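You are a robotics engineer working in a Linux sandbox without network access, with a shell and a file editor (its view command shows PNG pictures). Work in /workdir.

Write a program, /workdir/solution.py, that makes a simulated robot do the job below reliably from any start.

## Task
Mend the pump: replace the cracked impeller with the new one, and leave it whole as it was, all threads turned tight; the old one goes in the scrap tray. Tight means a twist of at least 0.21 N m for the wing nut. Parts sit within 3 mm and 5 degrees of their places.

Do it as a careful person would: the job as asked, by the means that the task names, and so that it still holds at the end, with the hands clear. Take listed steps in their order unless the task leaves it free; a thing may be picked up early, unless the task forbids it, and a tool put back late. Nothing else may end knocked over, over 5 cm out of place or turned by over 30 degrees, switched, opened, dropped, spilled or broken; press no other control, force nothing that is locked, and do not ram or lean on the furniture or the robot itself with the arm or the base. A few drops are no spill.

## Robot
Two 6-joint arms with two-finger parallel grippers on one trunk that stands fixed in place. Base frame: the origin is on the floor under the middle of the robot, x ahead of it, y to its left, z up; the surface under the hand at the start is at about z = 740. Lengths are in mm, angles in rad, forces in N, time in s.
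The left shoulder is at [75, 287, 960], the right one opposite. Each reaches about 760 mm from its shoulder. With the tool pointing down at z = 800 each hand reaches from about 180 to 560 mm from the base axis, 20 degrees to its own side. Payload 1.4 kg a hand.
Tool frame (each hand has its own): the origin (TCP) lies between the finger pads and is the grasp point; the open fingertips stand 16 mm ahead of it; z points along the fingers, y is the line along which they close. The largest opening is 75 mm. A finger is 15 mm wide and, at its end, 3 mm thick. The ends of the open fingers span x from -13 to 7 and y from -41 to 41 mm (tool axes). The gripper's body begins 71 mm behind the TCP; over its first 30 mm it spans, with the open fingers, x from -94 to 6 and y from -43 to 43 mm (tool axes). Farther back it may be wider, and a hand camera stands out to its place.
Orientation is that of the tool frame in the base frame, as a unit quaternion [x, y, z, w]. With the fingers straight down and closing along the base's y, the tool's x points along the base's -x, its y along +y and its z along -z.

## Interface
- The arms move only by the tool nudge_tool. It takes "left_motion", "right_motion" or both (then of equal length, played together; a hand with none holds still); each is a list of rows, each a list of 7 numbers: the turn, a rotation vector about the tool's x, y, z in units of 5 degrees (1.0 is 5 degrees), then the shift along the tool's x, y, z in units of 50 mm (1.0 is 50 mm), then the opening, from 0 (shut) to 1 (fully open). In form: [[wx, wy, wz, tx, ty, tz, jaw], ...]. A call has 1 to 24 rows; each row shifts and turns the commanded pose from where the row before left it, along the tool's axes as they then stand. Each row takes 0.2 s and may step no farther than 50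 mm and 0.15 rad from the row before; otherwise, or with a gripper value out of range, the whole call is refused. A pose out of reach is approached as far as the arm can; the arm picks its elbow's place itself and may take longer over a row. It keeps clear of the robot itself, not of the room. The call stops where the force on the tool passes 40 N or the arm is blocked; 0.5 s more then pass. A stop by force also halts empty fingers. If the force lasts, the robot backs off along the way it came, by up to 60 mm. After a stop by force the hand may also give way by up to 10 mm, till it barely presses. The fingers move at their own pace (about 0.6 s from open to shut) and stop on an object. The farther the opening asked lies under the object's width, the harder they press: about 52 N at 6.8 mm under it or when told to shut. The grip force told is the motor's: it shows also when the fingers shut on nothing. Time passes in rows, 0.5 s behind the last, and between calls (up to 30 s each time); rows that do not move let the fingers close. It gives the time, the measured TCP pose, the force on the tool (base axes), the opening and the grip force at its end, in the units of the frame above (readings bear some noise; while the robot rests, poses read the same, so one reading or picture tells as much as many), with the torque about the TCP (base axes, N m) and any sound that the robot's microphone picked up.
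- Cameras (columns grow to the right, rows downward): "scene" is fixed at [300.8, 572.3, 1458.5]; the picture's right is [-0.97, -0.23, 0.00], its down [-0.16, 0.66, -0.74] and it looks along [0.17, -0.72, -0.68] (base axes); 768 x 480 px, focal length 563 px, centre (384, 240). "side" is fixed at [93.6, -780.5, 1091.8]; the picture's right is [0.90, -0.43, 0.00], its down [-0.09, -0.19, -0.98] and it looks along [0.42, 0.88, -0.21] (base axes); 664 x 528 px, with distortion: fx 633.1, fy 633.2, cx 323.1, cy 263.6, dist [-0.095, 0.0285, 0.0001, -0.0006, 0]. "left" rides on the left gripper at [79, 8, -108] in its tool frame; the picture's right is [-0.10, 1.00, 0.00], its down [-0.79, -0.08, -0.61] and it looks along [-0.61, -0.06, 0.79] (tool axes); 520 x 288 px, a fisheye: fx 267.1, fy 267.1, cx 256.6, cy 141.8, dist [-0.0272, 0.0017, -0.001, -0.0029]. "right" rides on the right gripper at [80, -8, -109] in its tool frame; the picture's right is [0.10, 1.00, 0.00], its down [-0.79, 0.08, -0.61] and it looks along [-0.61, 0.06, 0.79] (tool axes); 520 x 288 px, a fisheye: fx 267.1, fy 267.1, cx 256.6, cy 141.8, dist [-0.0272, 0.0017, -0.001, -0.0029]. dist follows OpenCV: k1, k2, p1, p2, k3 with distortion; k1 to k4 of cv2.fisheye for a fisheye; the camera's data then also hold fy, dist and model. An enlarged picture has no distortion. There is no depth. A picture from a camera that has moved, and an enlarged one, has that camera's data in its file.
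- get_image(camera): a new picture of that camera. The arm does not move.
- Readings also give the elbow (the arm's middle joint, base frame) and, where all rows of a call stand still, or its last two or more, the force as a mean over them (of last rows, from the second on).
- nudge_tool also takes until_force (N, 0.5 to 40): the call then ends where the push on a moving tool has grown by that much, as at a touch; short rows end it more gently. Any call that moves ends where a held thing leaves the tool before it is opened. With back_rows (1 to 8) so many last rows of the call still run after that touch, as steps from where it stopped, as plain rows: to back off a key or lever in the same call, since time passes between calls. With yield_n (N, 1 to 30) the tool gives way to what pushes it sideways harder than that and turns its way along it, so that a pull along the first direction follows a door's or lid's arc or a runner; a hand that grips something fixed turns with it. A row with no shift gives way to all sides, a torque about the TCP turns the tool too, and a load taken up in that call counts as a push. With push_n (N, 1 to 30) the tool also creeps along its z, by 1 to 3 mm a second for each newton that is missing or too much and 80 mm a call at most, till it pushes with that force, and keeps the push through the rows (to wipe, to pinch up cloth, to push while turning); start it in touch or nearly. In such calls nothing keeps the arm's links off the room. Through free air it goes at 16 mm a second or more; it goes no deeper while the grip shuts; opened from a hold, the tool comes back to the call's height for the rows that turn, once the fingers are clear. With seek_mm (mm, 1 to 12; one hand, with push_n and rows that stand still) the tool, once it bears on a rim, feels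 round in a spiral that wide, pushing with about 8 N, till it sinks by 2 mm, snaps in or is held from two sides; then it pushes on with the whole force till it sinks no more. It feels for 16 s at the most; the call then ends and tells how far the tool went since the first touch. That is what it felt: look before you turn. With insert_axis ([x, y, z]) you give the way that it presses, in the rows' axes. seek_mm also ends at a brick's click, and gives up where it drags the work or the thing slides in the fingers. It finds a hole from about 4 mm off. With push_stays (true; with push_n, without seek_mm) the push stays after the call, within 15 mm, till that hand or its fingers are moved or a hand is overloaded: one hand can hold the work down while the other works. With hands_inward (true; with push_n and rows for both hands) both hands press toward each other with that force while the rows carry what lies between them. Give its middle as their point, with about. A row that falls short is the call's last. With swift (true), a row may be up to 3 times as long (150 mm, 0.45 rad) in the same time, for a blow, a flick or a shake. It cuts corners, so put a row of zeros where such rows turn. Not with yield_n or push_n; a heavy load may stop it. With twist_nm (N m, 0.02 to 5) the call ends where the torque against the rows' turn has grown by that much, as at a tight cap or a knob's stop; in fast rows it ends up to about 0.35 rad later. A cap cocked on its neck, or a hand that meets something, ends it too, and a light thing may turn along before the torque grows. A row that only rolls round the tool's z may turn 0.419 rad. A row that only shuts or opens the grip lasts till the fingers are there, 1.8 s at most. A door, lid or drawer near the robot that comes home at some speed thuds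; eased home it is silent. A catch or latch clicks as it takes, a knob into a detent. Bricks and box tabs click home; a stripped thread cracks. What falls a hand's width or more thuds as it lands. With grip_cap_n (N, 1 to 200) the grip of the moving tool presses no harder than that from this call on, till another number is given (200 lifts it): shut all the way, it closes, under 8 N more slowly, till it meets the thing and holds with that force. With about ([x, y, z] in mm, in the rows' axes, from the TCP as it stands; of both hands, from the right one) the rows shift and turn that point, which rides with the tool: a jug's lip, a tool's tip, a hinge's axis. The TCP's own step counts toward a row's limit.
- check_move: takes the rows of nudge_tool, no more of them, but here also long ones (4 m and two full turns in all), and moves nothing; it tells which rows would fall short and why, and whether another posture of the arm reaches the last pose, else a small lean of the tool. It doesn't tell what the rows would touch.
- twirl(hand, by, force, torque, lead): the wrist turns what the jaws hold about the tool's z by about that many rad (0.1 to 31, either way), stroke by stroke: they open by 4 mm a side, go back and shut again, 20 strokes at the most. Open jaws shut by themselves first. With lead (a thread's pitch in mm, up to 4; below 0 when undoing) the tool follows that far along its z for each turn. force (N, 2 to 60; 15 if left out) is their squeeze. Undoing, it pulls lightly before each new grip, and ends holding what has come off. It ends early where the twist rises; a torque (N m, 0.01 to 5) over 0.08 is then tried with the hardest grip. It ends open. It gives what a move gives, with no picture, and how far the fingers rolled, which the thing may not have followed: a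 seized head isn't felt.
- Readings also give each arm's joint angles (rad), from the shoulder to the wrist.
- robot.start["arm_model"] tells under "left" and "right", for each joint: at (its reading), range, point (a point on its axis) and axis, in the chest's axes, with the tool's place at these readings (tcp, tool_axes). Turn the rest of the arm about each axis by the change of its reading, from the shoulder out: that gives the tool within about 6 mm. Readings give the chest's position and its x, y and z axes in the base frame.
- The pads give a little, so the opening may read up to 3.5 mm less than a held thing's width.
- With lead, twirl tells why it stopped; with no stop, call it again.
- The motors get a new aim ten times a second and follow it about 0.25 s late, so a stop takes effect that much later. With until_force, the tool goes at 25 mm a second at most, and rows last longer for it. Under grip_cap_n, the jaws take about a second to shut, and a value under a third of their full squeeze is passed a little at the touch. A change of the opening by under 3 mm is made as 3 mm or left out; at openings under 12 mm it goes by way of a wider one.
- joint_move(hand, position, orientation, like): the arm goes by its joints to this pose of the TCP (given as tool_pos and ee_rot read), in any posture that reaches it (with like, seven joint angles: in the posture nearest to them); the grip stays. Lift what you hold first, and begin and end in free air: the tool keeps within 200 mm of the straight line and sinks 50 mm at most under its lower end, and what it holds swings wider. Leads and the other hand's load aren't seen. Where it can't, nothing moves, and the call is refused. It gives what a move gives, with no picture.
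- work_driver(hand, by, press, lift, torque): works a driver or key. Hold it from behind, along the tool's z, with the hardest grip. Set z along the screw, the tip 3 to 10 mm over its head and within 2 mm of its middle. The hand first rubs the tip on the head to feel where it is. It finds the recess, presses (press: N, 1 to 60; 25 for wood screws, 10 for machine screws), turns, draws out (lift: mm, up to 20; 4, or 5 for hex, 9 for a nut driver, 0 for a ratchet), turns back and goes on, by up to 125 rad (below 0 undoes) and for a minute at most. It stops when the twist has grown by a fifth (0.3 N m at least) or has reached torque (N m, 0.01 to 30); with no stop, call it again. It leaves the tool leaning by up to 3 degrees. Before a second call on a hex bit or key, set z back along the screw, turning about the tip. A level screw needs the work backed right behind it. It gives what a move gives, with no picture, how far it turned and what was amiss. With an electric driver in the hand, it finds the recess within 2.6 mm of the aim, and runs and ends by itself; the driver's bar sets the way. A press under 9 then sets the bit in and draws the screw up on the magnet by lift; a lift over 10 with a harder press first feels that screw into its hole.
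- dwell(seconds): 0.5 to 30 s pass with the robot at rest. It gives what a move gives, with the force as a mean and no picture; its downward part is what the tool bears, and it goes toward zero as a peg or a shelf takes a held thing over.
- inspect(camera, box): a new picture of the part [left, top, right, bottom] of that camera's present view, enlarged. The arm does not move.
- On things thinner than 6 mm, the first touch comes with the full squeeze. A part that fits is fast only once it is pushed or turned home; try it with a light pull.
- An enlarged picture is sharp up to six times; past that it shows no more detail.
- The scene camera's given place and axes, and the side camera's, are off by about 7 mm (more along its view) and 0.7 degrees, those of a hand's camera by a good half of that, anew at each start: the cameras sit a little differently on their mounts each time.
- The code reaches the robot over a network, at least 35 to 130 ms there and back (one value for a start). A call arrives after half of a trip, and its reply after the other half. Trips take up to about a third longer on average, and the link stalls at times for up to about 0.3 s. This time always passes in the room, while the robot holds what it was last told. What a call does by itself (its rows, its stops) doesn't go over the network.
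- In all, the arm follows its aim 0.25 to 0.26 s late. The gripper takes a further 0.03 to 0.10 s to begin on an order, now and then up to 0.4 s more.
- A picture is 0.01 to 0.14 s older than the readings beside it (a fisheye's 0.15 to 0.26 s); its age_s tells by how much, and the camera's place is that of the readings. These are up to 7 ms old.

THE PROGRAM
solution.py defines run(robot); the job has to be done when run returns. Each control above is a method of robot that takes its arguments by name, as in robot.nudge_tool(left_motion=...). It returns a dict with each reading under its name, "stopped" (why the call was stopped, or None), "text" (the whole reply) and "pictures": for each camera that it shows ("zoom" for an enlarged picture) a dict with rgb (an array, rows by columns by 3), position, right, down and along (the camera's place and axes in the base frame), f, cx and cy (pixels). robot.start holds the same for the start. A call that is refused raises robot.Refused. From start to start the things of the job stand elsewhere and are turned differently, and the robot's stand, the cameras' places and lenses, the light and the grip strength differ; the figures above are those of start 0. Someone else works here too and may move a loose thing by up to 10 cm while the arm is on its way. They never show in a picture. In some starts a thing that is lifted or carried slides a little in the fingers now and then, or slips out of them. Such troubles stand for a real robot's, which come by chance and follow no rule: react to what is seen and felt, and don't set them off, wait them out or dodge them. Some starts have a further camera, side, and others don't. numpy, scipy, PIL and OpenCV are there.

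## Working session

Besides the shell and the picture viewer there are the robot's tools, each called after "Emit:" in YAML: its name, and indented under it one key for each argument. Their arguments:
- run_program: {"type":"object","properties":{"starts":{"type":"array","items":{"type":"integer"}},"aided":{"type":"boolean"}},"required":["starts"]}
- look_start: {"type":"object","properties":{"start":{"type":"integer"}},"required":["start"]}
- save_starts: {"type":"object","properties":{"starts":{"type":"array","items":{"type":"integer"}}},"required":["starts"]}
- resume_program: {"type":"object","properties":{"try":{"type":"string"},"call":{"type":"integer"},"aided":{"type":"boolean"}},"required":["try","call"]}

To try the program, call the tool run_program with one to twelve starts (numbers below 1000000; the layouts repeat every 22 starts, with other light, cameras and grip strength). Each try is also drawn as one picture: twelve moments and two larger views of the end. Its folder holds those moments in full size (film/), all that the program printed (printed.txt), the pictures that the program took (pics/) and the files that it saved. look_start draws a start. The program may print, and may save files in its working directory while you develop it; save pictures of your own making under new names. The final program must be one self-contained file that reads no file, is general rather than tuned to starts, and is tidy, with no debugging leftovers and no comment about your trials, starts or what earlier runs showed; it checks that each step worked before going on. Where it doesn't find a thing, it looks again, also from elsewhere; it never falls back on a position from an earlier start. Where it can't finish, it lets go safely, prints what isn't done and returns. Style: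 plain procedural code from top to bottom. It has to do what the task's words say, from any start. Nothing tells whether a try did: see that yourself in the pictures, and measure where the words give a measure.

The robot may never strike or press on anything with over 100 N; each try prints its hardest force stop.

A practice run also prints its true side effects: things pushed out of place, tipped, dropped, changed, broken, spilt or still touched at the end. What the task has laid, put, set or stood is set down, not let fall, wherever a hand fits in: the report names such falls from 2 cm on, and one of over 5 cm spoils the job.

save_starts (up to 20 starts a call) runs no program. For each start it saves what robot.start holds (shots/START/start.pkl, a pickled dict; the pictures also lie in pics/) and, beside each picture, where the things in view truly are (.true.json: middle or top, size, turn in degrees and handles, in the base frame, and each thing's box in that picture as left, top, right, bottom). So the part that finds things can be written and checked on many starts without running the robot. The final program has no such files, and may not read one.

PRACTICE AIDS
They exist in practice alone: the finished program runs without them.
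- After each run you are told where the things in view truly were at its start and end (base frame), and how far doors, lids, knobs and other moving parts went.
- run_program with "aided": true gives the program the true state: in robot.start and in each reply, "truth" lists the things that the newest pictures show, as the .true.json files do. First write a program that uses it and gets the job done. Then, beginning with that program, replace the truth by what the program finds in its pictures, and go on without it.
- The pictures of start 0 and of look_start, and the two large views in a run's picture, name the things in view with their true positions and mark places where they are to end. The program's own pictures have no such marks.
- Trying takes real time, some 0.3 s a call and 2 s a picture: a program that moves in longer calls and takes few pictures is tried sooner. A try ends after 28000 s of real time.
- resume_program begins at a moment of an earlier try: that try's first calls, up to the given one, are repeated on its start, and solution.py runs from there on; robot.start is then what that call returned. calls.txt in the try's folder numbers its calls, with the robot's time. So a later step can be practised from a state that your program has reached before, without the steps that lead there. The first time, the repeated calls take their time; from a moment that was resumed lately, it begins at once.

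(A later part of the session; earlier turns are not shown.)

```bash
cd /workdir; cat src/c_vis.py src/d_parts.py
```

```text
# ---------------------------------------------------------------- shapes and edges


def ring(radius, z, x=0, y=0, count=48, phase=0):
    angles = np.arange(count) * 2 * np.pi / count + phase
    return np.c_[x + radius * np.cos(angles), y + radius * np.sin(angles), np.full(count, z)]


def box(half_x, half_y, low, high, x=0, y=0):
    return np.array([[x + a * half_x, y + b * half_y, z] for a in (-1, 1) for b in (-1, 1) for z in (low, high)], float)


def solid(*corners, outlined=True, creased=True, filled=True):
    """The convex body round these corners. Its outline and its creases may show.
    If it is filled, it hides things and is in their way."""
    points = np.vstack(corners).astype(float)
    hull = ConvexHull(points)
    planes = hull.equations
    edges = np.array([(face[k - 1], face[k - 2], i, other[k])
                      for i, (face, other) in enumerate(zip(hull.simplices, hull.neighbors))
                      for k in range(3) if other[k] > i and planes[i, :3] @ planes[other[k], :3] < 1 - 1e-7])
    return dict(starts=points[edges[:, 0]], ends=points[edges[:, 1]], near=planes[edges[:, 2]], far=planes[edges[:, 3]],
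                planes=np.unique(planes.round(6), axis=0), middle=points.mean(0),
                radius=np.linalg.norm(points - points.mean(0), axis=1).max(), outlined=outlined, creased=creased, filled=filled)


def placed(solids, pose):
    back = np.linalg.inv(pose)
    return [dict(body, **{key: apply(pose, body[key]) for key in ('starts', 'ends', 'middle')},
                 **{key: body[key] @ back for key in ('near', 'far', 'planes')}) for body in solids]


def edge_points(solids, count):
    return np.vstack([np.linspace(body['starts'], body['ends'], count).reshape(-1, 3) for body in solids])


def hidden(solids, eye, points, margin=0.15):
    """Which of the points lie behind one of the solids."""
    behind = np.zeros(len(points), bool)
    rays = (points - eye) / np.linalg.norm(points - eye, axis=1)[:, None]
    for body in solids:
        way = body['middle'] - eye
        which = np.flatnonzero(~behind & (way @ way - (rays @ way) ** 2 < body['radius'] ** 2))
        if body['filled'] and len(which):
            planes = body['planes']
            a = planes[:, :3] @ eye + planes[:, 3] + margin
            b = points[which] @ planes[:, :3].T + planes[:, 3] + margin
            crossing = a / np.where(a == b, 1e-9, a - b)
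            enters = np.where((a > 0) & (b <= 0), crossing, 0).max(1)
            leaves = np.where((a <= 0) & (b > 0), crossing, 1).min(1)
            behind[which] = (enters < leaves) & ~((a > 0) & (b > 0)).any(1)
    return behind


def outline(solids, eye, spacing):
    """Points on the visible outlines and creases, spacing rad apart, and the edges' directions."""
    points, directions = [], []
    for body in solids:
        if body['outlined']:
            near, far = (body[key][:, :3] @ eye + body[key][:, 3] > 0 for key in ('near', 'far'))
            sharp = body['creased'] & ((body['near'][:, :3] * body['far'][:, :3]).sum(1) < 0.8)
            shown = (near != far) | (near & far & sharp)
            starts, spans = body['starts'][shown], (body['ends'] - body['starts'])[shown]
            rays = starts + spans / 2 - eye
            lengths = np.linalg.norm(np.cross(spans, rays), axis=1) / (rays ** 2).sum(1) / spacing
            sums = np.r_[0, np.cumsum(lengths)]
            marks = np.arange(0.5, sums[-1])
            edge = np.searchsorted(sums, marks) - 1
            points.append(starts[edge] + spans[edge] * ((marks - sums[edge]) / lengths[edge])[:, None])
            directions.append(spans[edge] / np.linalg.norm(spans[edge], axis=1)[:, None])
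    points, directions = np.vstack(points), np.vstack(directions)
    free = ~hidden(solids, eye, points)
    return points[free], directions[free]


def project(picture, points):
    """Pixels of points given in the camera's frame."""
    radius = np.maximum(np.hypot(points[..., 0], points[..., 1]), 1e-9)
    if picture.get('model') == 'fisheye':
        angle = np.arctan2(radius, points[..., 2])
        scale = angle * np.polyval([*picture['dist'][::-1], 1], np.minimum(angle ** 2, 2)) / radius
    else:
        scale = 1 / np.maximum(points[..., 2], 1e-3)
    return np.stack([picture['cx'] - 0.5 + picture['f'] * points[..., 0] * scale,
                     picture['cy'] - 0.5 + picture.get('fy', picture['f']) * points[..., 1] * scale], -1)


def rays_of(picture, pixels):
    """Unit rays through pixels, in the camera's frame."""
    flat = (np.asarray(pixels, float) + 0.5 - [picture['cx'], picture['cy']]) / [picture['f'], picture.get('fy', picture['f'])]
    radius = np.maximum(np.linalg.norm(flat, axis=-1, keepdims=True), 1e-9)
    angle = np.arctan(radius)
    if picture.get('model') == 'fisheye':
        for _ in range(6):
            angle = radius / np.polyval([*picture['dist'][::-1], 1], angle ** 2)
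    return np.concatenate([flat / radius * np.sin(angle), np.cos(angle)], -1)


def in_view(picture, points):
    pixels = project(picture, points)
    inside = (points[..., 2] > 10) & (pixels > 4).all(-1) & (pixels < np.array(picture['rgb'].shape[1::-1]) - 5).all(-1)
    return pixels, inside


def slopes(picture, blur):
    """Gradients of brightness and of two colour contrasts along the columns and the rows."""
    if ('slopes', blur) not in picture:
        red, green, blue = np.sqrt(cv2.GaussianBlur(picture['rgb'].astype(np.float32), (0, 0), blur) + 8).transpose(2, 0, 1)
        layers = np.dstack([(red + green + blue) / 3, (red - blue) * 1.2, red + blue - 2 * green])
        picture['slopes', blur] = cv2.Sobel(layers, -1, 1, 0, scale=1 / 8), cv2.Sobel(layers, -1, 0, 1, scale=1 / 8)
    return picture['slopes', blur]


def contrast(picture):
    return np.sqrt(sum((layer ** 2).sum(2) for layer in slopes(picture, 1.0)))


def warmth(picture, pixels):
    """How much redder than blue a picture is at these pixels, as a logarithm."""
    red, _, blue = np.log(cv2.GaussianBlur(picture['rgb'].astype(np.float32), (0, 0), 1.5) + 10).transpose(2, 0, 1)
    return ndimage.map_coordinates(red - blue, [pixels[..., 1], pixels[..., 0]], order=1)


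def model_edges(picture, solids, pose, others, spacing):
    """Edge points of solids at pose that the picture can show: points, pixels and normals."""
    camera = picture['pose']
    points, directions = outline(solids, apply(inv(pose), camera[:3, 3]), spacing / picture['f'])
    points, directions = apply(pose, points), directions @ pose[:3, :3].T
    pixels, inside = in_view(picture, apply(inv(camera), points))
    inside[inside] = ~hidden(others, camera[:3, 3], points[inside])
    points, directions, pixels = points[inside], directions[inside], pixels[inside]
    along = project(picture, apply(inv(camera), points + 0.1 * directions)) - pixels
    return points, pixels, along[:, ::-1] * [1, -1] / np.maximum(np.linalg.norm(along, axis=1), 1e-9)[:, None]


def nearest_edges(picture, pixels, normals, reach, brighter=False):
    """Distance along each normal to the likeliest edge, and how clear that edge is (0 to 1)."""
    steps = np.arange(-reach, reach + 0.01, 0.5)
    columns, rows = (pixels.T[:, :, None] + normals.T[:, :, None] * steps).astype(np.float32)
    dx, dy = (cv2.remap(layer, columns, rows, cv2.INTER_CUBIC) for layer in slopes(picture, picture['blur']))
    nx, ny = normals.T[:, :, None, None]
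    across, along = dx * nx + dy * ny, dx * ny - dy * nx
    if brighter:
        strength = clear = np.maximum(across[..., 0], 0)
        score = strength[:, 1:-1]
    else:
        strength = np.sqrt((across ** 2).sum(2))
        clear = np.sqrt(np.maximum(strength ** 2 - 4 * (along ** 2).sum(2), 0))
        score = (clear / (clear + 0.3) * np.exp(-0.5 * (steps / (0.6 * reach)) ** 2))[:, 1:-1]
    peak = (strength[:, 1:-1] > strength[:, :-2]) & (strength[:, 1:-1] >= strength[:, 2:])
    i, j = np.arange(len(pixels)), (score * peak).argmax(1)
    before, top, after = strength[i, j], strength[i, j + 1], strength[i, j + 2]
    distance = steps[j + 1] + 0.5 * np.clip(0.5 * (before - after) / np.minimum(before - 2 * top + after, -1e-6), -0.5, 0.5)
    return distance, np.clip((clear[i, j + 1] * peak[i, j] - 0.06) / 0.25, 0, 1)


def edge_rates(picture, points, pixels, normals, origin):
    """Pixels that each edge point moves along its normal for a step of the body about origin."""
    back = inv(picture['pose'])
    moved = [project(picture, apply(back, points + 0.01 * axis)) - pixels for axis in np.eye(3)]
    rates = np.stack([(shift * normals).sum(1) / 0.01 for shift in moved], 1)
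    return np.c_[rates, np.cross(points - origin, rates)]


def robust_step(rates, distances, weights, reach, stiffness, drift):
    step = np.zeros(6)
    for i in range(8):
        trust = weights / (1 + ((distances - rates @ step) / max(0.5 * reach * 0.75 ** i, 0.6)) ** 2) ** 2 / 6
        information = rates.T @ (rates * trust[:, None]) + stiffness
        step = np.linalg.solve(information, rates.T @ (trust * distances) - stiffness @ drift)
    return step, information


def fit(pictures, solids, pose, spread, others=(), reaches=(8, 6, 4, 3, 3), expected=None):
    """Lay solids on the pictures' edges. spread: its columns are the steps by which pose may be off.
    Gives the pose, the share of edge points that were found, and the pose's covariance."""
    expected = pose if expected is None else expected
    stiffness = np.linalg.inv(spread @ spread.T)
    share, information = 0.0, stiffness
    for reach in reaches:
        found = []
        for picture in pictures:
            points, pixels, normals = model_edges(picture, solids, pose, [*others, *picture['hand']], 4)
            if len(points):
                rates = edge_rates(picture, points, pixels, normals, pose[:3, 3])
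                found.append((rates, *nearest_edges(picture, pixels, normals, reach)))
        if sum(len(rates) for rates, _, _ in found) < 12:
            return pose, 0.0, np.linalg.inv(stiffness)
        rates, distances, weights = (np.concatenate(column) for column in zip(*found))
        step, information = robust_step(rates, distances, weights, reach, stiffness, offset(pose, expected))
        pose = bump(pose, step)
        share = (weights * (abs(distances - rates @ step) < 1.2)).mean()
    return pose, share, np.linalg.inv(information)


def edge_maps(picture):
    """For each of 12 directions, how near each pixel is to an edge with that normal."""
    if 'maps' not in picture:
        dx, dy = slopes(picture, 1.5)
        maps = []
        for angle in np.arange(12) * np.pi / 12:
            nx, ny = np.cos(angle), np.sin(angle)
            clear = np.sqrt(np.maximum(((dx * nx + dy * ny) ** 2 - 4 * (dx * ny - dy * nx) ** 2).sum(2), 0))
            maps.append(cv2.GaussianBlur((clear / (clear + 0.2)).astype(np.float32), (0, 0), 1.5))
        picture['maps'] = np.array(maps)
    return picture['maps']


def direction_of(normals):
    return np.round(np.arctan2(normals[:, 1], normals[:, 0]) / np.pi * 12).astype(int) % 12


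def balance(normals):
    """Weights by which many edge points of one direction count for little more than a few."""
    return np.bincount(direction_of(normals))[direction_of(normals)] ** -0.5


def known_edges(picture, solids):
    """For each of the 12 directions, the pixels next to an edge of the solids with about that normal."""
    _, pixels, normals = model_edges(picture, solids, np.eye(4), [], 1)
    columns, rows = pixels.round().astype(int).T
    known = np.zeros((12, *picture['rgb'].shape[:2]), bool)
    known[direction_of(normals), rows, columns] = True
    return ndimage.maximum_filter(known, (3, 5, 5), mode=('wrap', 'nearest', 'nearest'))


def sketch(picture, others, scale):
    """An enlarged picture at a coarser scale. Its edge maps leave out what the others account for, and rate clutter low."""
    small = dict(rgb=cv2.resize(picture['rgb'], None, fx=scale, fy=scale, interpolation=cv2.INTER_AREA), blur=0.8,
                 pose=picture['pose'], hand=picture['hand'], **{key: picture[key] * scale for key in ('f', 'cx', 'cy')})
    dx, dy = slopes(picture, 1.5)
    layer = (dx ** 2 + dy ** 2).argmax(2)[..., None]
    dx, dy = (np.take_along_axis(slope, layer, 2)[..., 0] for slope in (dx, dy))
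    rows, columns = np.nonzero(cv2.Canny(np.int16(1000 * dx), np.int16(1000 * dy), 70, 140, L2gradient=True))
    direction = direction_of(np.c_[dx[rows, columns], dy[rows, columns]])
    strange = ~known_edges(picture, others)[direction, rows, columns]
    blank = np.ones((12, *small['rgb'].shape[:2]), np.uint8)
    rows = np.minimum((rows + 0.5) * scale, blank.shape[1] - 1).astype(int)
    columns = np.minimum((columns + 0.5) * scale, blank.shape[2] - 1).astype(int)
    for aside in (-1, 0, 1):
        blank[(direction[strange] + aside) % 12, rows[strange], columns[strange]] = 0
    maps = np.exp(-0.5 * (np.array([cv2.distanceTransform(plane, cv2.DIST_L2, 3) for plane in blank]).clip(0, 20) / 2) ** 2)
    return dict(small, maps=maps - ndimage.gaussian_filter(maps, (0, 7, 7)))


def scores(picture, edges, origin, steps):
    """How well each edge point lies on the picture's edges after each of the steps about origin."""
    points, _, normals = edges
    moved = (points - origin) @ Rotation.from_rotvec(steps[:, 3:]).as_matrix().transpose(0, 2, 1) + origin + steps[:, None, :3]
    pixels, inside = in_view(picture, apply(inv(picture['pose']), moved))
    pixels = np.round(pixels * inside[..., None]).astype(int)
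    return edge_maps(picture)[direction_of(normals), pixels[..., 1], pixels[..., 0]] * inside


def hunt(picture, solids, pose, spread, others=(), count=2500):
    """Random search for a pose near enough for fit to take over."""
    edges = model_edges(picture, solids, pose, [*others, *picture['hand']], 7)
    if len(edges[0]) < 12:
        return pose
    edges = [column[::len(column) // 250 + 1] for column in edges]
    chance = np.random.default_rng(0)
    steps = np.r_[np.zeros((1, 6)), chance.normal(size=(count, 6)) @ spread.T]
    for i in range(7):
        best = steps[np.argsort(-scores(picture, edges, pose[:3, 3], steps).mean(1))[:30]]
        steps = np.r_[best, np.repeat(best, 20, 0) + chance.normal(size=(600, 6)) @ spread.T * 0.3 * 0.7 ** i]
    return bump(pose, best[0])


# ---------------------------------------------------------------- the parts, in mm

MAT, PLATE, SEAT = 752.0, 761.0, 832.0  # heights of the board's mat, the pump's base plate and the housing's top


def pipe(sign, *sections):
    return solid(*(ring(radius, sign * x, count=24)[:, [2, 0, 1]] + [0, 0, 815] for radius, x in sections))


def pump_body():
    parts = [solid(box(65, 85, MAT, PLATE)), solid(ring(39.8, PLATE), ring(39.8, 767.2)),
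             solid(ring(21, 767.2), ring(21, 794.2)), solid(ring(38, 794.2), ring(38, SEAT)),
             mark(35.5, SEAT), mark(33.25, SEAT), mark(31.1, SEAT),
             solid(*(ring(radius, z, count=6, phase=np.pi / 2) for radius, z in ((5.83, 826), (5.83, 834.3), (4.65, 836.2))))]
    for s in (-1, 1):
        parts += [pipe(s, (12.76, 30), (12.76, 47.2)), pipe(s, (9.8, 47.2), (9.8, 53.2)), pipe(s, (10.9, 53.2), (9.16, 67.4)),
                  solid(*(box(x, 0, 822.6, SEAT, y=s * y) for x, y in ((14.9, 34), (8.9, 61.9), (4, 67)))),
                  solid(*(ring(radius, z, 0, s * 58, 16) for radius, z in ((2.95, SEAT), (2.95, 848.4), (2, 850.3))))]
        parts += [solid(*(ring(4.6, z, s * 23.4, t * 23.4, 6) for z in (767.2, 772.4))) for t in (-1, 1)]
    return parts


def finger_shapes(gap):
    tip = [[x, y, 16] for x in (-6.4, 4.95) for y in (0, 2.95)] + [[4.81, y, 14] for y in (0, 3.37)]
    knee = [[4.99, 0.25, -10.94], [4.99, 7.71, -10.94], [-29.4, 0.25, -10.94], [-29.4, 2, -10.94]]
    root = [[5.28, 2.16, -35], [5.28, 17.54, -35], [-42.9, 2.16, -35], [-42.9, 4, -35]]
    return [solid((np.array(corners) + [0, gap / 2, 0]) * [1, s, 1]) for s in (-1, 1) for corners in (tip + knee, knee + root)]


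def hand_shapes(gap):
    """Somewhat more than the gripper hides from its own camera."""
    tip, knee, root = box(7, 3.5, 17.5, 17.5, -0.5, 1.5), box(19, 5.5, -11, -11, -12, 4), box(52, 18, -60, -60, -42, 16)
    return [solid((np.r_[a, b] + [0, gap / 2, 0]) * [1, s, 1]) for s in (-1, 1) for a, b in ((tip, knee), (knee, root))] + \
        [solid(box(52, 60, -130, -55, -42))]


def mark(radius, z, y=0, count=32, phase=0):
    """The rim of a hole or of a flat ring."""
    return solid(ring(radius, z - 0.1, 0, y, count, phase), ring(radius, z + 0.05, 0, y, count, phase), filled=False)


def impeller():
    vane = [solid(box(1.75, 6.5, 0, 29.1, y=19.5)), solid(ring(2.7, 0, 0, 25.9, 12), ring(2.7, 29.1, 0, 25.9, 12))]
    return [solid(ring(14.15, 0, count=24), ring(14.15, 29.1, count=24)), mark(6, 44, count=6, phase=np.pi / 2),
            solid(ring(10, 29.1, count=24), ring(10, 43.6, count=24), ring(9.55, 44, count=24)),
            *(body for k in range(6) for body in placed(vane, at(yaw=60 * k)))]


def tray():
    walls = [solid(wall, outlined=False) for s in (-1, 1) for wall in (box(1, 54, 0, 25, 48 * s), box(44, 1, 0, 25, 0, 58 * s))]
    corners = [ring(8, z, a * 41.8, b * 51.8, 12) for z in (0.6, 24.4) for a in (-1, 1) for b in (-1, 1)]
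    return walls + [solid(box(44, 54, 0, 4), outlined=False), solid(*corners, creased=False, filled=False)]


BODY = pump_body()
LEANS = (15, 5, 25, 35)  # of the tool; at about 15 degrees a push passes through the wrist and does not cock the part
OVER = frame(turn([0, np.pi, 0]))  # turns a part upside down
WING = ((5.2, 2.1), (14.25, 7.45), (16, 12.8), (16, 19.15), (13.1, 21), (9.05, 19.1), (5.2, 8.6))

# A part's frame has its origin in the middle of its foot. It looks the same after a turn by symmetry (degrees),
# its warmth of colour lies within the given bounds, and it can come to rest tilted by up to topples (degrees).
# It is gripped at the height grip_at, from one of the headings; the opening then lies within gaps,
# and the part is narrower by one of the shares in squashes. It is put on the pump with one of the fitting_leans.
# A part with rim_gaps can also lie upside down; the opening lies within these when it is gripped by hollow and rim.
# On the pump it touches shaft or studs at the height meets, and may be turned to and fro by wiggle to find them.
# It takes a push or pull of up to so many newtons, may stick at the stops above its seat and, unturned, ends at rests_at.
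NUT = dict(solids=[solid(ring(7.55, 0, count=24), ring(7.55, 10.1, count=24)), mark(4.4, 10.1),
                   *(solid(*(box(1.8, 0, z, z, y=s * y) for y, z in WING)) for s in (-1, 1))],
           radius=17, height=21, weight=0.1, symmetry=180, warmth=(-0.4, 0.6), topples=122,
           grip_at=15.5, headings=(0, 180), gaps=(28, 34), squashes=(), fitting_leans=LEANS,
           meets=850.3, wiggle=0, push=6, pull=8, stops=(0, 3, 6, 14), rests_at=6)
COVER = dict(solids=[solid(*(ring(radius, z, 0, y) for z in (0, 4) for radius, y in ((38, 0), (9.86, 58), (9.86, -58)))),
                     solid(ring(15.37, 4), ring(15.37, 20.8), ring(13.2, 23)), mark(11.5, 0),
                     *(mark(3.8, z, y) for z in (0, 4) for y in (58, -58))],
             radius=68, height=23, weight=2.7, symmetry=180, warmth=(-0.1, 9), topples=102, rim_gaps=(22, 31),
             grip_at=16, headings=range(0, 360, 30), gaps=(27, 33), squashes=(), fitting_leans=LEANS,
             meets=850.3, wiggle=1, push=6, pull=30, stops=(0, 6, 12, 18), rests_at=0)
IMPELLER = dict(solids=impeller(), radius=29, height=44, weight=0.7, symmetry=60, topples=112,
                grip_at=43, headings=range(30, 390, 60), gaps=(9, 20), squashes=np.arange(0, 0.41, 0.02), fitting_leans=(15, 9),
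                meets=836.2, wiggle=3, push=34, pull=36, stops=(0, 7, 14, 21, 28, 34), rests_at=0)
NUTS = ('left nut', 'right nut')
PARTS = {'left nut': dict(NUT, seat=at(0, 58, 836)),
         'right nut': dict(NUT, seat=at(0, -58, 836)),
         'cover': dict(COVER, seat=at(z=SEAT)),
         'old impeller': dict(IMPELLER, seat=at(z=802), warmth=(-0.1, 0.8)),
         'new impeller': dict(IMPELLER, seat=at(z=802), warmth=(-9, -0.1)),
         'tray': dict(solids=tray(), radius=78, height=25, symmetry=180, warmth=(0.6, 9), sure=0.6)}
```

```bash
cd /workdir; cat src/e_look.py src/f_plan.py
```

```text
# ---------------------------------------------------------------- looking

SURE = 0.45  # the share of a thing's edges that must be found in a picture
FAINT = 0.34  # the same for a shiny nut that mirrors the mat, or a part that is turned from the light


def aim_picture(picture):
    """Give a hand's picture the camera's pose and the hand's shapes, by the present error model."""
    hand = picture['of']
    tool = tool_pose(hand, picture['q'])
    picture['pose'] = tool @ ARM[hand]['mount']
    picture['hand'] = placed(hand_shapes(picture['gap']), tool)
    return picture


def snap(hand, window=None):
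    arm = ARM[hand]
    if window is None:
        picture = dict(JOB['robot'].get_image(camera=hand)['pictures'][hand], blur=0.8)
    else:
        picture = dict(JOB['robot'].inspect(camera=hand, box=[int(edge) for edge in window])['pictures']['zoom'], blur=1.0)
    q = refined(hand, arm['q'], camera_frame(picture) @ inv(arm['told_mount']))
    picture.update(of=hand, q=q, gap=arm['gap'])
    return aim_picture(picture)


def zoom(hand, point, radius):
    """An enlarged picture of what lies within radius of a point."""
    lens = JOB['robot'].start['pictures'][hand]
    seen = apply(inv(tool_pose(hand) @ ARM[hand]['mount']), point)
    half = int(np.clip(lens['f'] * radius / np.linalg.norm(seen), 35, 130))
    column, row = np.clip(project(lens, seen), half, np.array(lens['rgb'].shape[1::-1]) - half).astype(int)
    return snap(hand, [column - half, row - half, column + half, row + half])


def calibrate(hand):
    """Find where the hand's camera truly sits, from the dark fingers' outlines at three openings."""
    arm = ARM[hand]
    move(hand, inv(JOB['stand']) @ at(330, SIDE[hand] * 250, 900) @ pointing(0, 0))
    pictures = []
    for gap, window in ((15, (200, 50, 320, 170)), (38, (200, 50, 320, 170)), (75, (170, 20, 350, 200))):
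        jaws(hand, gap, 5)
        pictures.append(snap(hand, window))
    shift, stiffness = np.eye(4), np.diag([3.0 ** -2] * 3 + [0.005 ** -2] * 3)
    for reach in (40, 30, 20, 12, 8, 6, 4, 3, 3):
        found = []
        for picture in pictures:
            picture['pose'] = arm['told_mount']
            shapes, eye = placed(finger_shapes(picture['gap']), shift), picture['pose'][:3, 3]
            points, pixels, normals = model_edges(picture, shapes, np.eye(4), [], 4)
            beyond = [apply(picture['pose'], 400 * rays_of(picture, pixels + s * normals)) for s in (-1.5, 1.5)]
            before, after = (hidden(shapes, eye, side, 0) for side in beyond)
            keep = (before != after) & (apply(inv(shift), points)[:, 2] > -33)
            points, pixels, normals = points[keep], pixels[keep], (normals * np.where(before, 1, -1)[:, None])[keep]
            rates = edge_rates(picture, points, pixels, normals, eye)
            found.append((rates, *nearest_edges(picture, pixels, normals, reach, True)))
        rates, distances, weights = (np.concatenate(column) for column in zip(*found))
        step, _ = robust_step(rates, distances, weights, reach, stiffness, offset(shift @ at(*eye), at(*eye)))
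        shift = bump(at(*eye), step) @ inv(at(*eye)) @ shift
    arm['mount'] = inv(shift) @ arm['told_mount']
    move(hand, at(z=70) @ tool_pose(hand))


def held_pose(hand):
    return tool_pose(hand) @ ARM[hand]['grasp']


def held_shapes(hand):
    """The held part in its own frame, as far as the fingers squash it."""
    arm = ARM[hand]
    across = arm['grasp'][1, :3]
    return placed(PARTS[arm['holds']]['solids'], frame(np.eye(3) - arm['squash'] * np.outer(across, across)))


def part_shapes(names):
    return [body for name in names if name in PLACE for body in placed(PARTS[name]['solids'], PLACE[name])] + \
        [body for hand in HANDS if ARM[hand]['holds'] in names for body in placed(held_shapes(hand), held_pose(hand))]


def all_but(*names):
    return BODY + part_shapes([name for name in PARTS if name not in names])


def seated(name, within=3.0):
    """Whether a part is known to be at its place on the pump."""
    return name in PLACE and np.linalg.norm(offset(PLACE[name], PARTS[name]['seat'])[:3]) < within and tilt_of(PLACE[name]) < 4


def over_seat(name, pose, margin=0.0):
    """Whether a part at pose is down on its shaft or studs, or within margin of touching them."""
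    part = PARTS[name]
    return 'seat' in part and np.linalg.norm(offset(pose, part['seat'])[:2]) < 8 and pose[2, 3] < part['meets'] + margin


def on_pump(name):
    return name in PLACE and over_seat(name, PLACE[name], 3)


def standing(name):
    """Whether a part stands upright on the mat, the base plate or the tray's floor."""
    return tilt_of(PLACE[name]) < 8 and PLACE[name][2, 3] < PLATE + 8


def overturned(pose):
    return tilt_of(pose) > 130


def pump_shapes():
    """The pump and its cover, whose edges count only if it is seated. A missing cover may well lie on top."""
    cover = part_shapes(['cover']) or placed(COVER['solids'], at(z=SEAT))
    return BODY + [dict(body, outlined=seated('cover', 1.5)) for body in cover]


def bearings(pictures, doubt, guess=np.eye(4)):
    """Fit the pump to a hand's pictures and learn from it where the tool truly is. Tells whether that worked."""
    hand, q = pictures[0]['of'], pictures[0]['q']
    pivot = at(z=SEAT)
    shapes, others = placed(pump_shapes(), inv(pivot)), part_shapes([name for name in PARTS if name != 'cover'])
    spread = np.diag([1, 1, 1, 0.005, 0.005, 0.005]) * doubt
    pose = hunt(pictures[0], shapes, guess @ pivot, spread, others, int(400 * doubt))
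    pose, share, _ = fit(pictures[:1], shapes, pose, 2.5 * spread, others, (5, 4, 3), guess @ pivot)
    if share < SURE:
        return False
    pose, _, covariance = fit(pictures, shapes, pose, 2.5 * spread, others, (8, 6, 4, 3), guess @ pivot)
    tool = pivot @ inv(pose) @ tool_pose(hand, q)
    carry = lever(tool[:3, 3] - pivot[:3, 3])
    learn(hand, q, tool, carry @ covariance @ carry.T)
    for picture in pictures:
        aim_picture(picture)
    return True


def look(hand, name, pose):
    """An enlarged picture of a part at pose, after taking bearings from the pump."""
    part = PARTS[name]
    pictures = [snap(hand), zoom(hand, apply(pose, [0, 0, part['height'] / 2]), 1.1 * part['radius'] + 14)]
    at_pump = np.hypot(*pose[:2, 3]) < 80 and pose[2, 3] < SEAT + 90
    if not bearings(pictures, 2.5) and at_pump and not bearings(pictures, 8):
        raise Trouble('the pump is not where it was')
    return pictures[1]


def match(picture, solids, pose, spread, others):
    """The pose near the expected one at which solids fit the picture best, and the share of their edges found."""
    starts = pose, hunt(picture, solids, pose, spread, others, 1500)
    fits = [fit([picture], solids, start, spread, others, expected=pose) for start in starts]
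    return max(fits, key=lambda found: found[1])[:2]


def spot(hand, name, spread=(3, 3, 1.5, 0.01, 0.01, 0.1), sure=SURE):
    """Look at a part where it is thought to be and correct its place. Tells whether it is there."""
    picture = look(hand, name, PLACE[name])
    pose, share = match(picture, PARTS[name]['solids'], PLACE[name], np.diag(spread), all_but(name))
    there = share > (FAINT if name in NUTS and not on_pump(name) else sure)
    if there:
        PLACE[name] = pose
    return there


def examine(hand):
    """Measure how the held part sits in the fingers. Tells whether that worked."""
    arm = ARM[hand]
    name = arm['holds']
    picture = look(hand, name, held_pose(hand))
    tool, others = tool_pose(hand, picture['q']), all_but(name)
    expected = tool @ arm['grasp']
    axes = lever(expected[:3, 3] - tool[:3, 3]) @ np.kron(np.eye(2), tool[:3, :3])
    for slid in (1, 3):
        spread, found = axes @ np.diag([2 * slid, 0.7, 2 * slid, 0.02, 0.06 * slid, 0.04]), []
        for arm['squash'] in (arm['squash'], *PARTS[name]['squashes']):
            found.append((*match(picture, held_shapes(hand), expected, spread, others), arm['squash']))
            if found[0][1] > 0.6:
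                break
        pose, share, arm['squash'] = max(found, key=lambda fitted: fitted[1])
        if share > 0.9 * SURE:
            arm['grasp'] = inv(tool) @ pose
            return True
    return False


# ---------------------------------------------------------------- planning

OVER_ALL = 870.0  # a height that clears the whole pump
TRUNK = 140.0  # how far ahead of its axis the robot's own body ends
GRIPPER = np.vstack([np.mgrid[-94:7:20, -43:44:17.2, -101:-70:30].reshape(3, -1).T,  # its body
                     np.mgrid[40:101:15, -28:29:14, -128:-87:20].reshape(3, -1).T,  # its camera
                     *(ring(75, z, -56, count=20) for z in (-135, -170, -205))])  # the wrist


def grip_on(name, heading, lean):
    """The tool's pose in the frame of an upright part."""
    return at(z=PARTS[name]['grip_at']) @ pointing(heading, lean) @ at(2, 0, -7)


def opening_for(name):
    return PARTS[name]['gaps'][1] + 12


def raised(pose, height):
    return at(z=max(height - pose[2, 3], 0)) @ pose


def posture(hand, tool):
    """The joint angles for a tool pose with the elbow up, or None."""
    heading = heading_to(hand, tool)
    roll = wrap(yaw_of(tool) - heading)
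    swivel, wrist = SIDE[hand] * np.radians([-heading - yaw_of(JOB['stand']), roll])
    return joints_for(hand, tool, np.array([swivel, 0.7, 1.2, 1.0, 1.57, wrist])) if abs(roll) < 135 else None


def clearance(points, solids):
    """How far the points stay from the mat and from the solids, up to 30 mm."""
    least = min(points[:, 2].min() - MAT, 30)
    for body in solids:
        near = points[((points - body['middle']) ** 2).sum(1) < (body['radius'] + 30) ** 2]
        if len(near) and body['filled']:
            least = min(least, (near @ body['planes'][:, :3].T + body['planes'][:, 3]).max(1).min())
    return least


def ease(hand, tool, name, obstacles):
    """How well a hand can work on a part at this tool pose and lift it from there; below 0 it can't."""
    free = min(room(hand, posture(hand, tool)), (apply(JOB['stand'] @ tool, GRIPPER)[:, 0].min() - TRUNK) / 200, 0.3)
    if free > 0:
        free = min(free, room(hand, posture(hand, raised(tool, OVER_ALL + PARTS[name]['height'] + 10))))
    if free > 0:
        fingers = apply(tool, edge_points(finger_shapes(opening_for(name)), 4))
        fingers = np.vstack([fingers + [0, 0, rise] for rise in (0, 20, 40)])
        free = min(free, (clearance(fingers, obstacles) + 2) / 10, (clearance(apply(tool, GRIPPER), obstacles) - 10) / 60)
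    return free - 0.06


def best_way(name, targets):
    """The hand and the grip with which a part is best taken and brought to one of the targets, or None."""
    obstacles, ways = all_but(name), []
    leans = PARTS[name]['fitting_leans'] if over_seat(name, targets[0]) else LEANS
    for hand, heading, lean in product(HANDS, PARTS[name]['headings'], leans):
        grip = grip_on(name, heading, lean)
        first = ease(hand, PLACE[name] @ grip, name, obstacles) if tilt_of(PLACE[name]) < 25 else -1
        both = min(first, max(ease(hand, target @ grip, name, obstacles) for target in targets)) if first > 0 else first
        if both > 0:
            twist = abs(wrap(yaw_of(PLACE[name] @ grip) - heading_to(hand, PLACE[name])))
            ways.append((both - 0.005 * abs(lean - 15) - 0.0003 * twist, hand, grip))
    return max(ways, key=lambda way: way[0])[1:] if ways else None


def rescue_way(name):
    """A hand and a grip for a part that lies, leans or stands hard by something, as much from its top as can be, or None."""
    part, obstacles, own = PARTS[name], all_but(name), part_shapes([name])
    points, grips = np.r_[GRIPPER, edge_points(finger_shapes(part['gaps'][1] + 6), 8)], []
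    choices = product(part['headings'], (0, -12, 12, -24, 24), range(-104, 105, 8), (0, 3, 6), (7, 10, 13))
    for heading, askew, slant, lower, back in choices:
        grip = at(z=part['grip_at'] - lower) @ pointing(heading + askew, slant) @ at(2, 0, -back)
        _, sideways, upward = PLACE[name][2, :3] @ grip[:3, :3]
        if upward < -0.64:
            cost = max(abs(slant), 20) + abs(askew) * (name in NUTS) + 3 * back + 2 * abs(lower - 3) + 40 * abs(sideways)
            grips.append((cost, grip))
    grips = [grip for _, grip in sorted(grips, key=lambda entry: entry[0])]
    for wanted, grip, hand in product((0.06, 0.0), grips, HANDS):
        tool = PLACE[name] @ grip
        if clearance(apply(tool, points), own) > -1 and ease(hand, tool, name, obstacles) > wanted:
            return hand, grip
    return None


def rim_way(name):
    """A hand and a grip for the overturned cover, with one finger in its hollow and one on its rim, or None."""
    obstacles, ways = all_but(name), []
    for hand, side, askew, heading, lean in product(HANDS, (0, 180), (0, 20, -20), (90, -90), (20, 8, 32)):
        grip = OVER @ at(yaw=side + askew) @ at(24, 0, -7) @ pointing(heading, lean) @ at(0.7, 0, -16)
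        free = ease(hand, PLACE[name] @ grip, name, obstacles)
        if free > 0:
            ways.append((free - 0.005 * abs(lean - 20) - 0.002 * abs(askew), hand, grip))
    return max(ways, key=lambda way: way[0])[1:] if ways else None


def alike(name, pose):
    """The poses in which a part is as good as at pose."""
    return [pose @ at(yaw=yaw) for yaw in range(0, 360, PARTS[name]['symmetry'])]


def best_target(hand, targets):
    """The one of the targets to which the hand brings what it holds most easily."""
    name, grip = ARM[hand]['holds'], inv(ARM[hand]['grasp'])
    obstacles = all_but(name)
    eases = [ease(hand, target @ grip, name, obstacles) for target in targets]
    if max(eases) < -0.02:
        raise Trouble('the %s cannot be brought there as it is held' % name)
    turns = [abs(wrap(yaw_of(target) - yaw_of(held_pose(hand)))) for target in targets]
    return targets[np.argmax(np.array(eases) - 0.0001 * np.array(turns))]


def travel(hand, goal, gap=None):
    """Go up, across and down to goal, no higher than the things on the way call for."""
    arm, start = ARM[hand], tool_pose(hand)
    first, last = (heading_to(hand, pose) + wrap(yaw_of(pose) - heading_to(hand, pose)) for pose in (start, goal))
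    middle = bump(start, np.r_[(goal[:3, 3] - start[:3, 3]) / 2, 0, 0, np.radians(last - first) / 2])
    points = np.r_[GRIPPER, edge_points(finger_shapes(max(arm['gap'], gap or 0)), 3)]
    if arm['holds']:
        points = np.r_[points, apply(arm['grasp'], edge_points(held_shapes(hand), 1)[::3])]
    obstacles = all_but(arm['holds'])
    for height in np.arange(min(start[2, 3], goal[2, 3]), 1000, 8):
        corners = [raised(pose, height) for pose in (start, middle, goal)]
        across = [corners[0], *line(*corners[:2]), *line(*corners[1:])]
        swept = (apply(pose, points) for pose in across)
        if all(there[:, 2].min() > MAT + 48 and clearance(there, obstacles) > 14 for there in swept):
            break
    if follow(hand, line(start, corners[0], 20) + across):
        raise Trouble('something is in the %s hand\'s way' % hand)
    settle(hand)
    move(hand, goal, gap)


def rest(hand):
    """Take a hand up and back to its own side."""
    goal = inv(JOB['stand']) @ at(260, SIDE[hand] * 370, 990) @ pointing(0, 0)
    if np.linalg.norm(offset(goal, tool_pose(hand))[:3]) > 60:
        travel(hand, goal)


def hand_over_poses(hand):
    """The tool's poses for passing a part to the other hand: first pointing down, then level and facing it."""
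    side, base = SIDE[hand], inv(JOB['stand'])
    return (base @ at(430, side * 170, 980) @ pointing(0, 10),
            base @ at(470, side * 20, 985) @ pointing(-side * 75, 90) @ at(yaw=-side * 90))


def withdraw(hand):
    """Draw a level hand back from the other one and point it down again; an empty one goes to its own side."""
    empty = not ARM[hand]['holds']
    if empty:
        jaws(hand, 45, 1)
    move(hand, tool_pose(hand) @ at(z=-40), stride=12)
    move(hand, hand_over_poses(hand)[0])
    if empty:
        rest(hand)


def make_way(hand):
    rest(other_than(hand))


def nearest_hand(place):
    return min(HANDS, key=lambda hand: np.linalg.norm(place[:2] - shoulder(hand)))


def other_than(hand):
    return HANDS[1 - HANDS.index(hand)]
```

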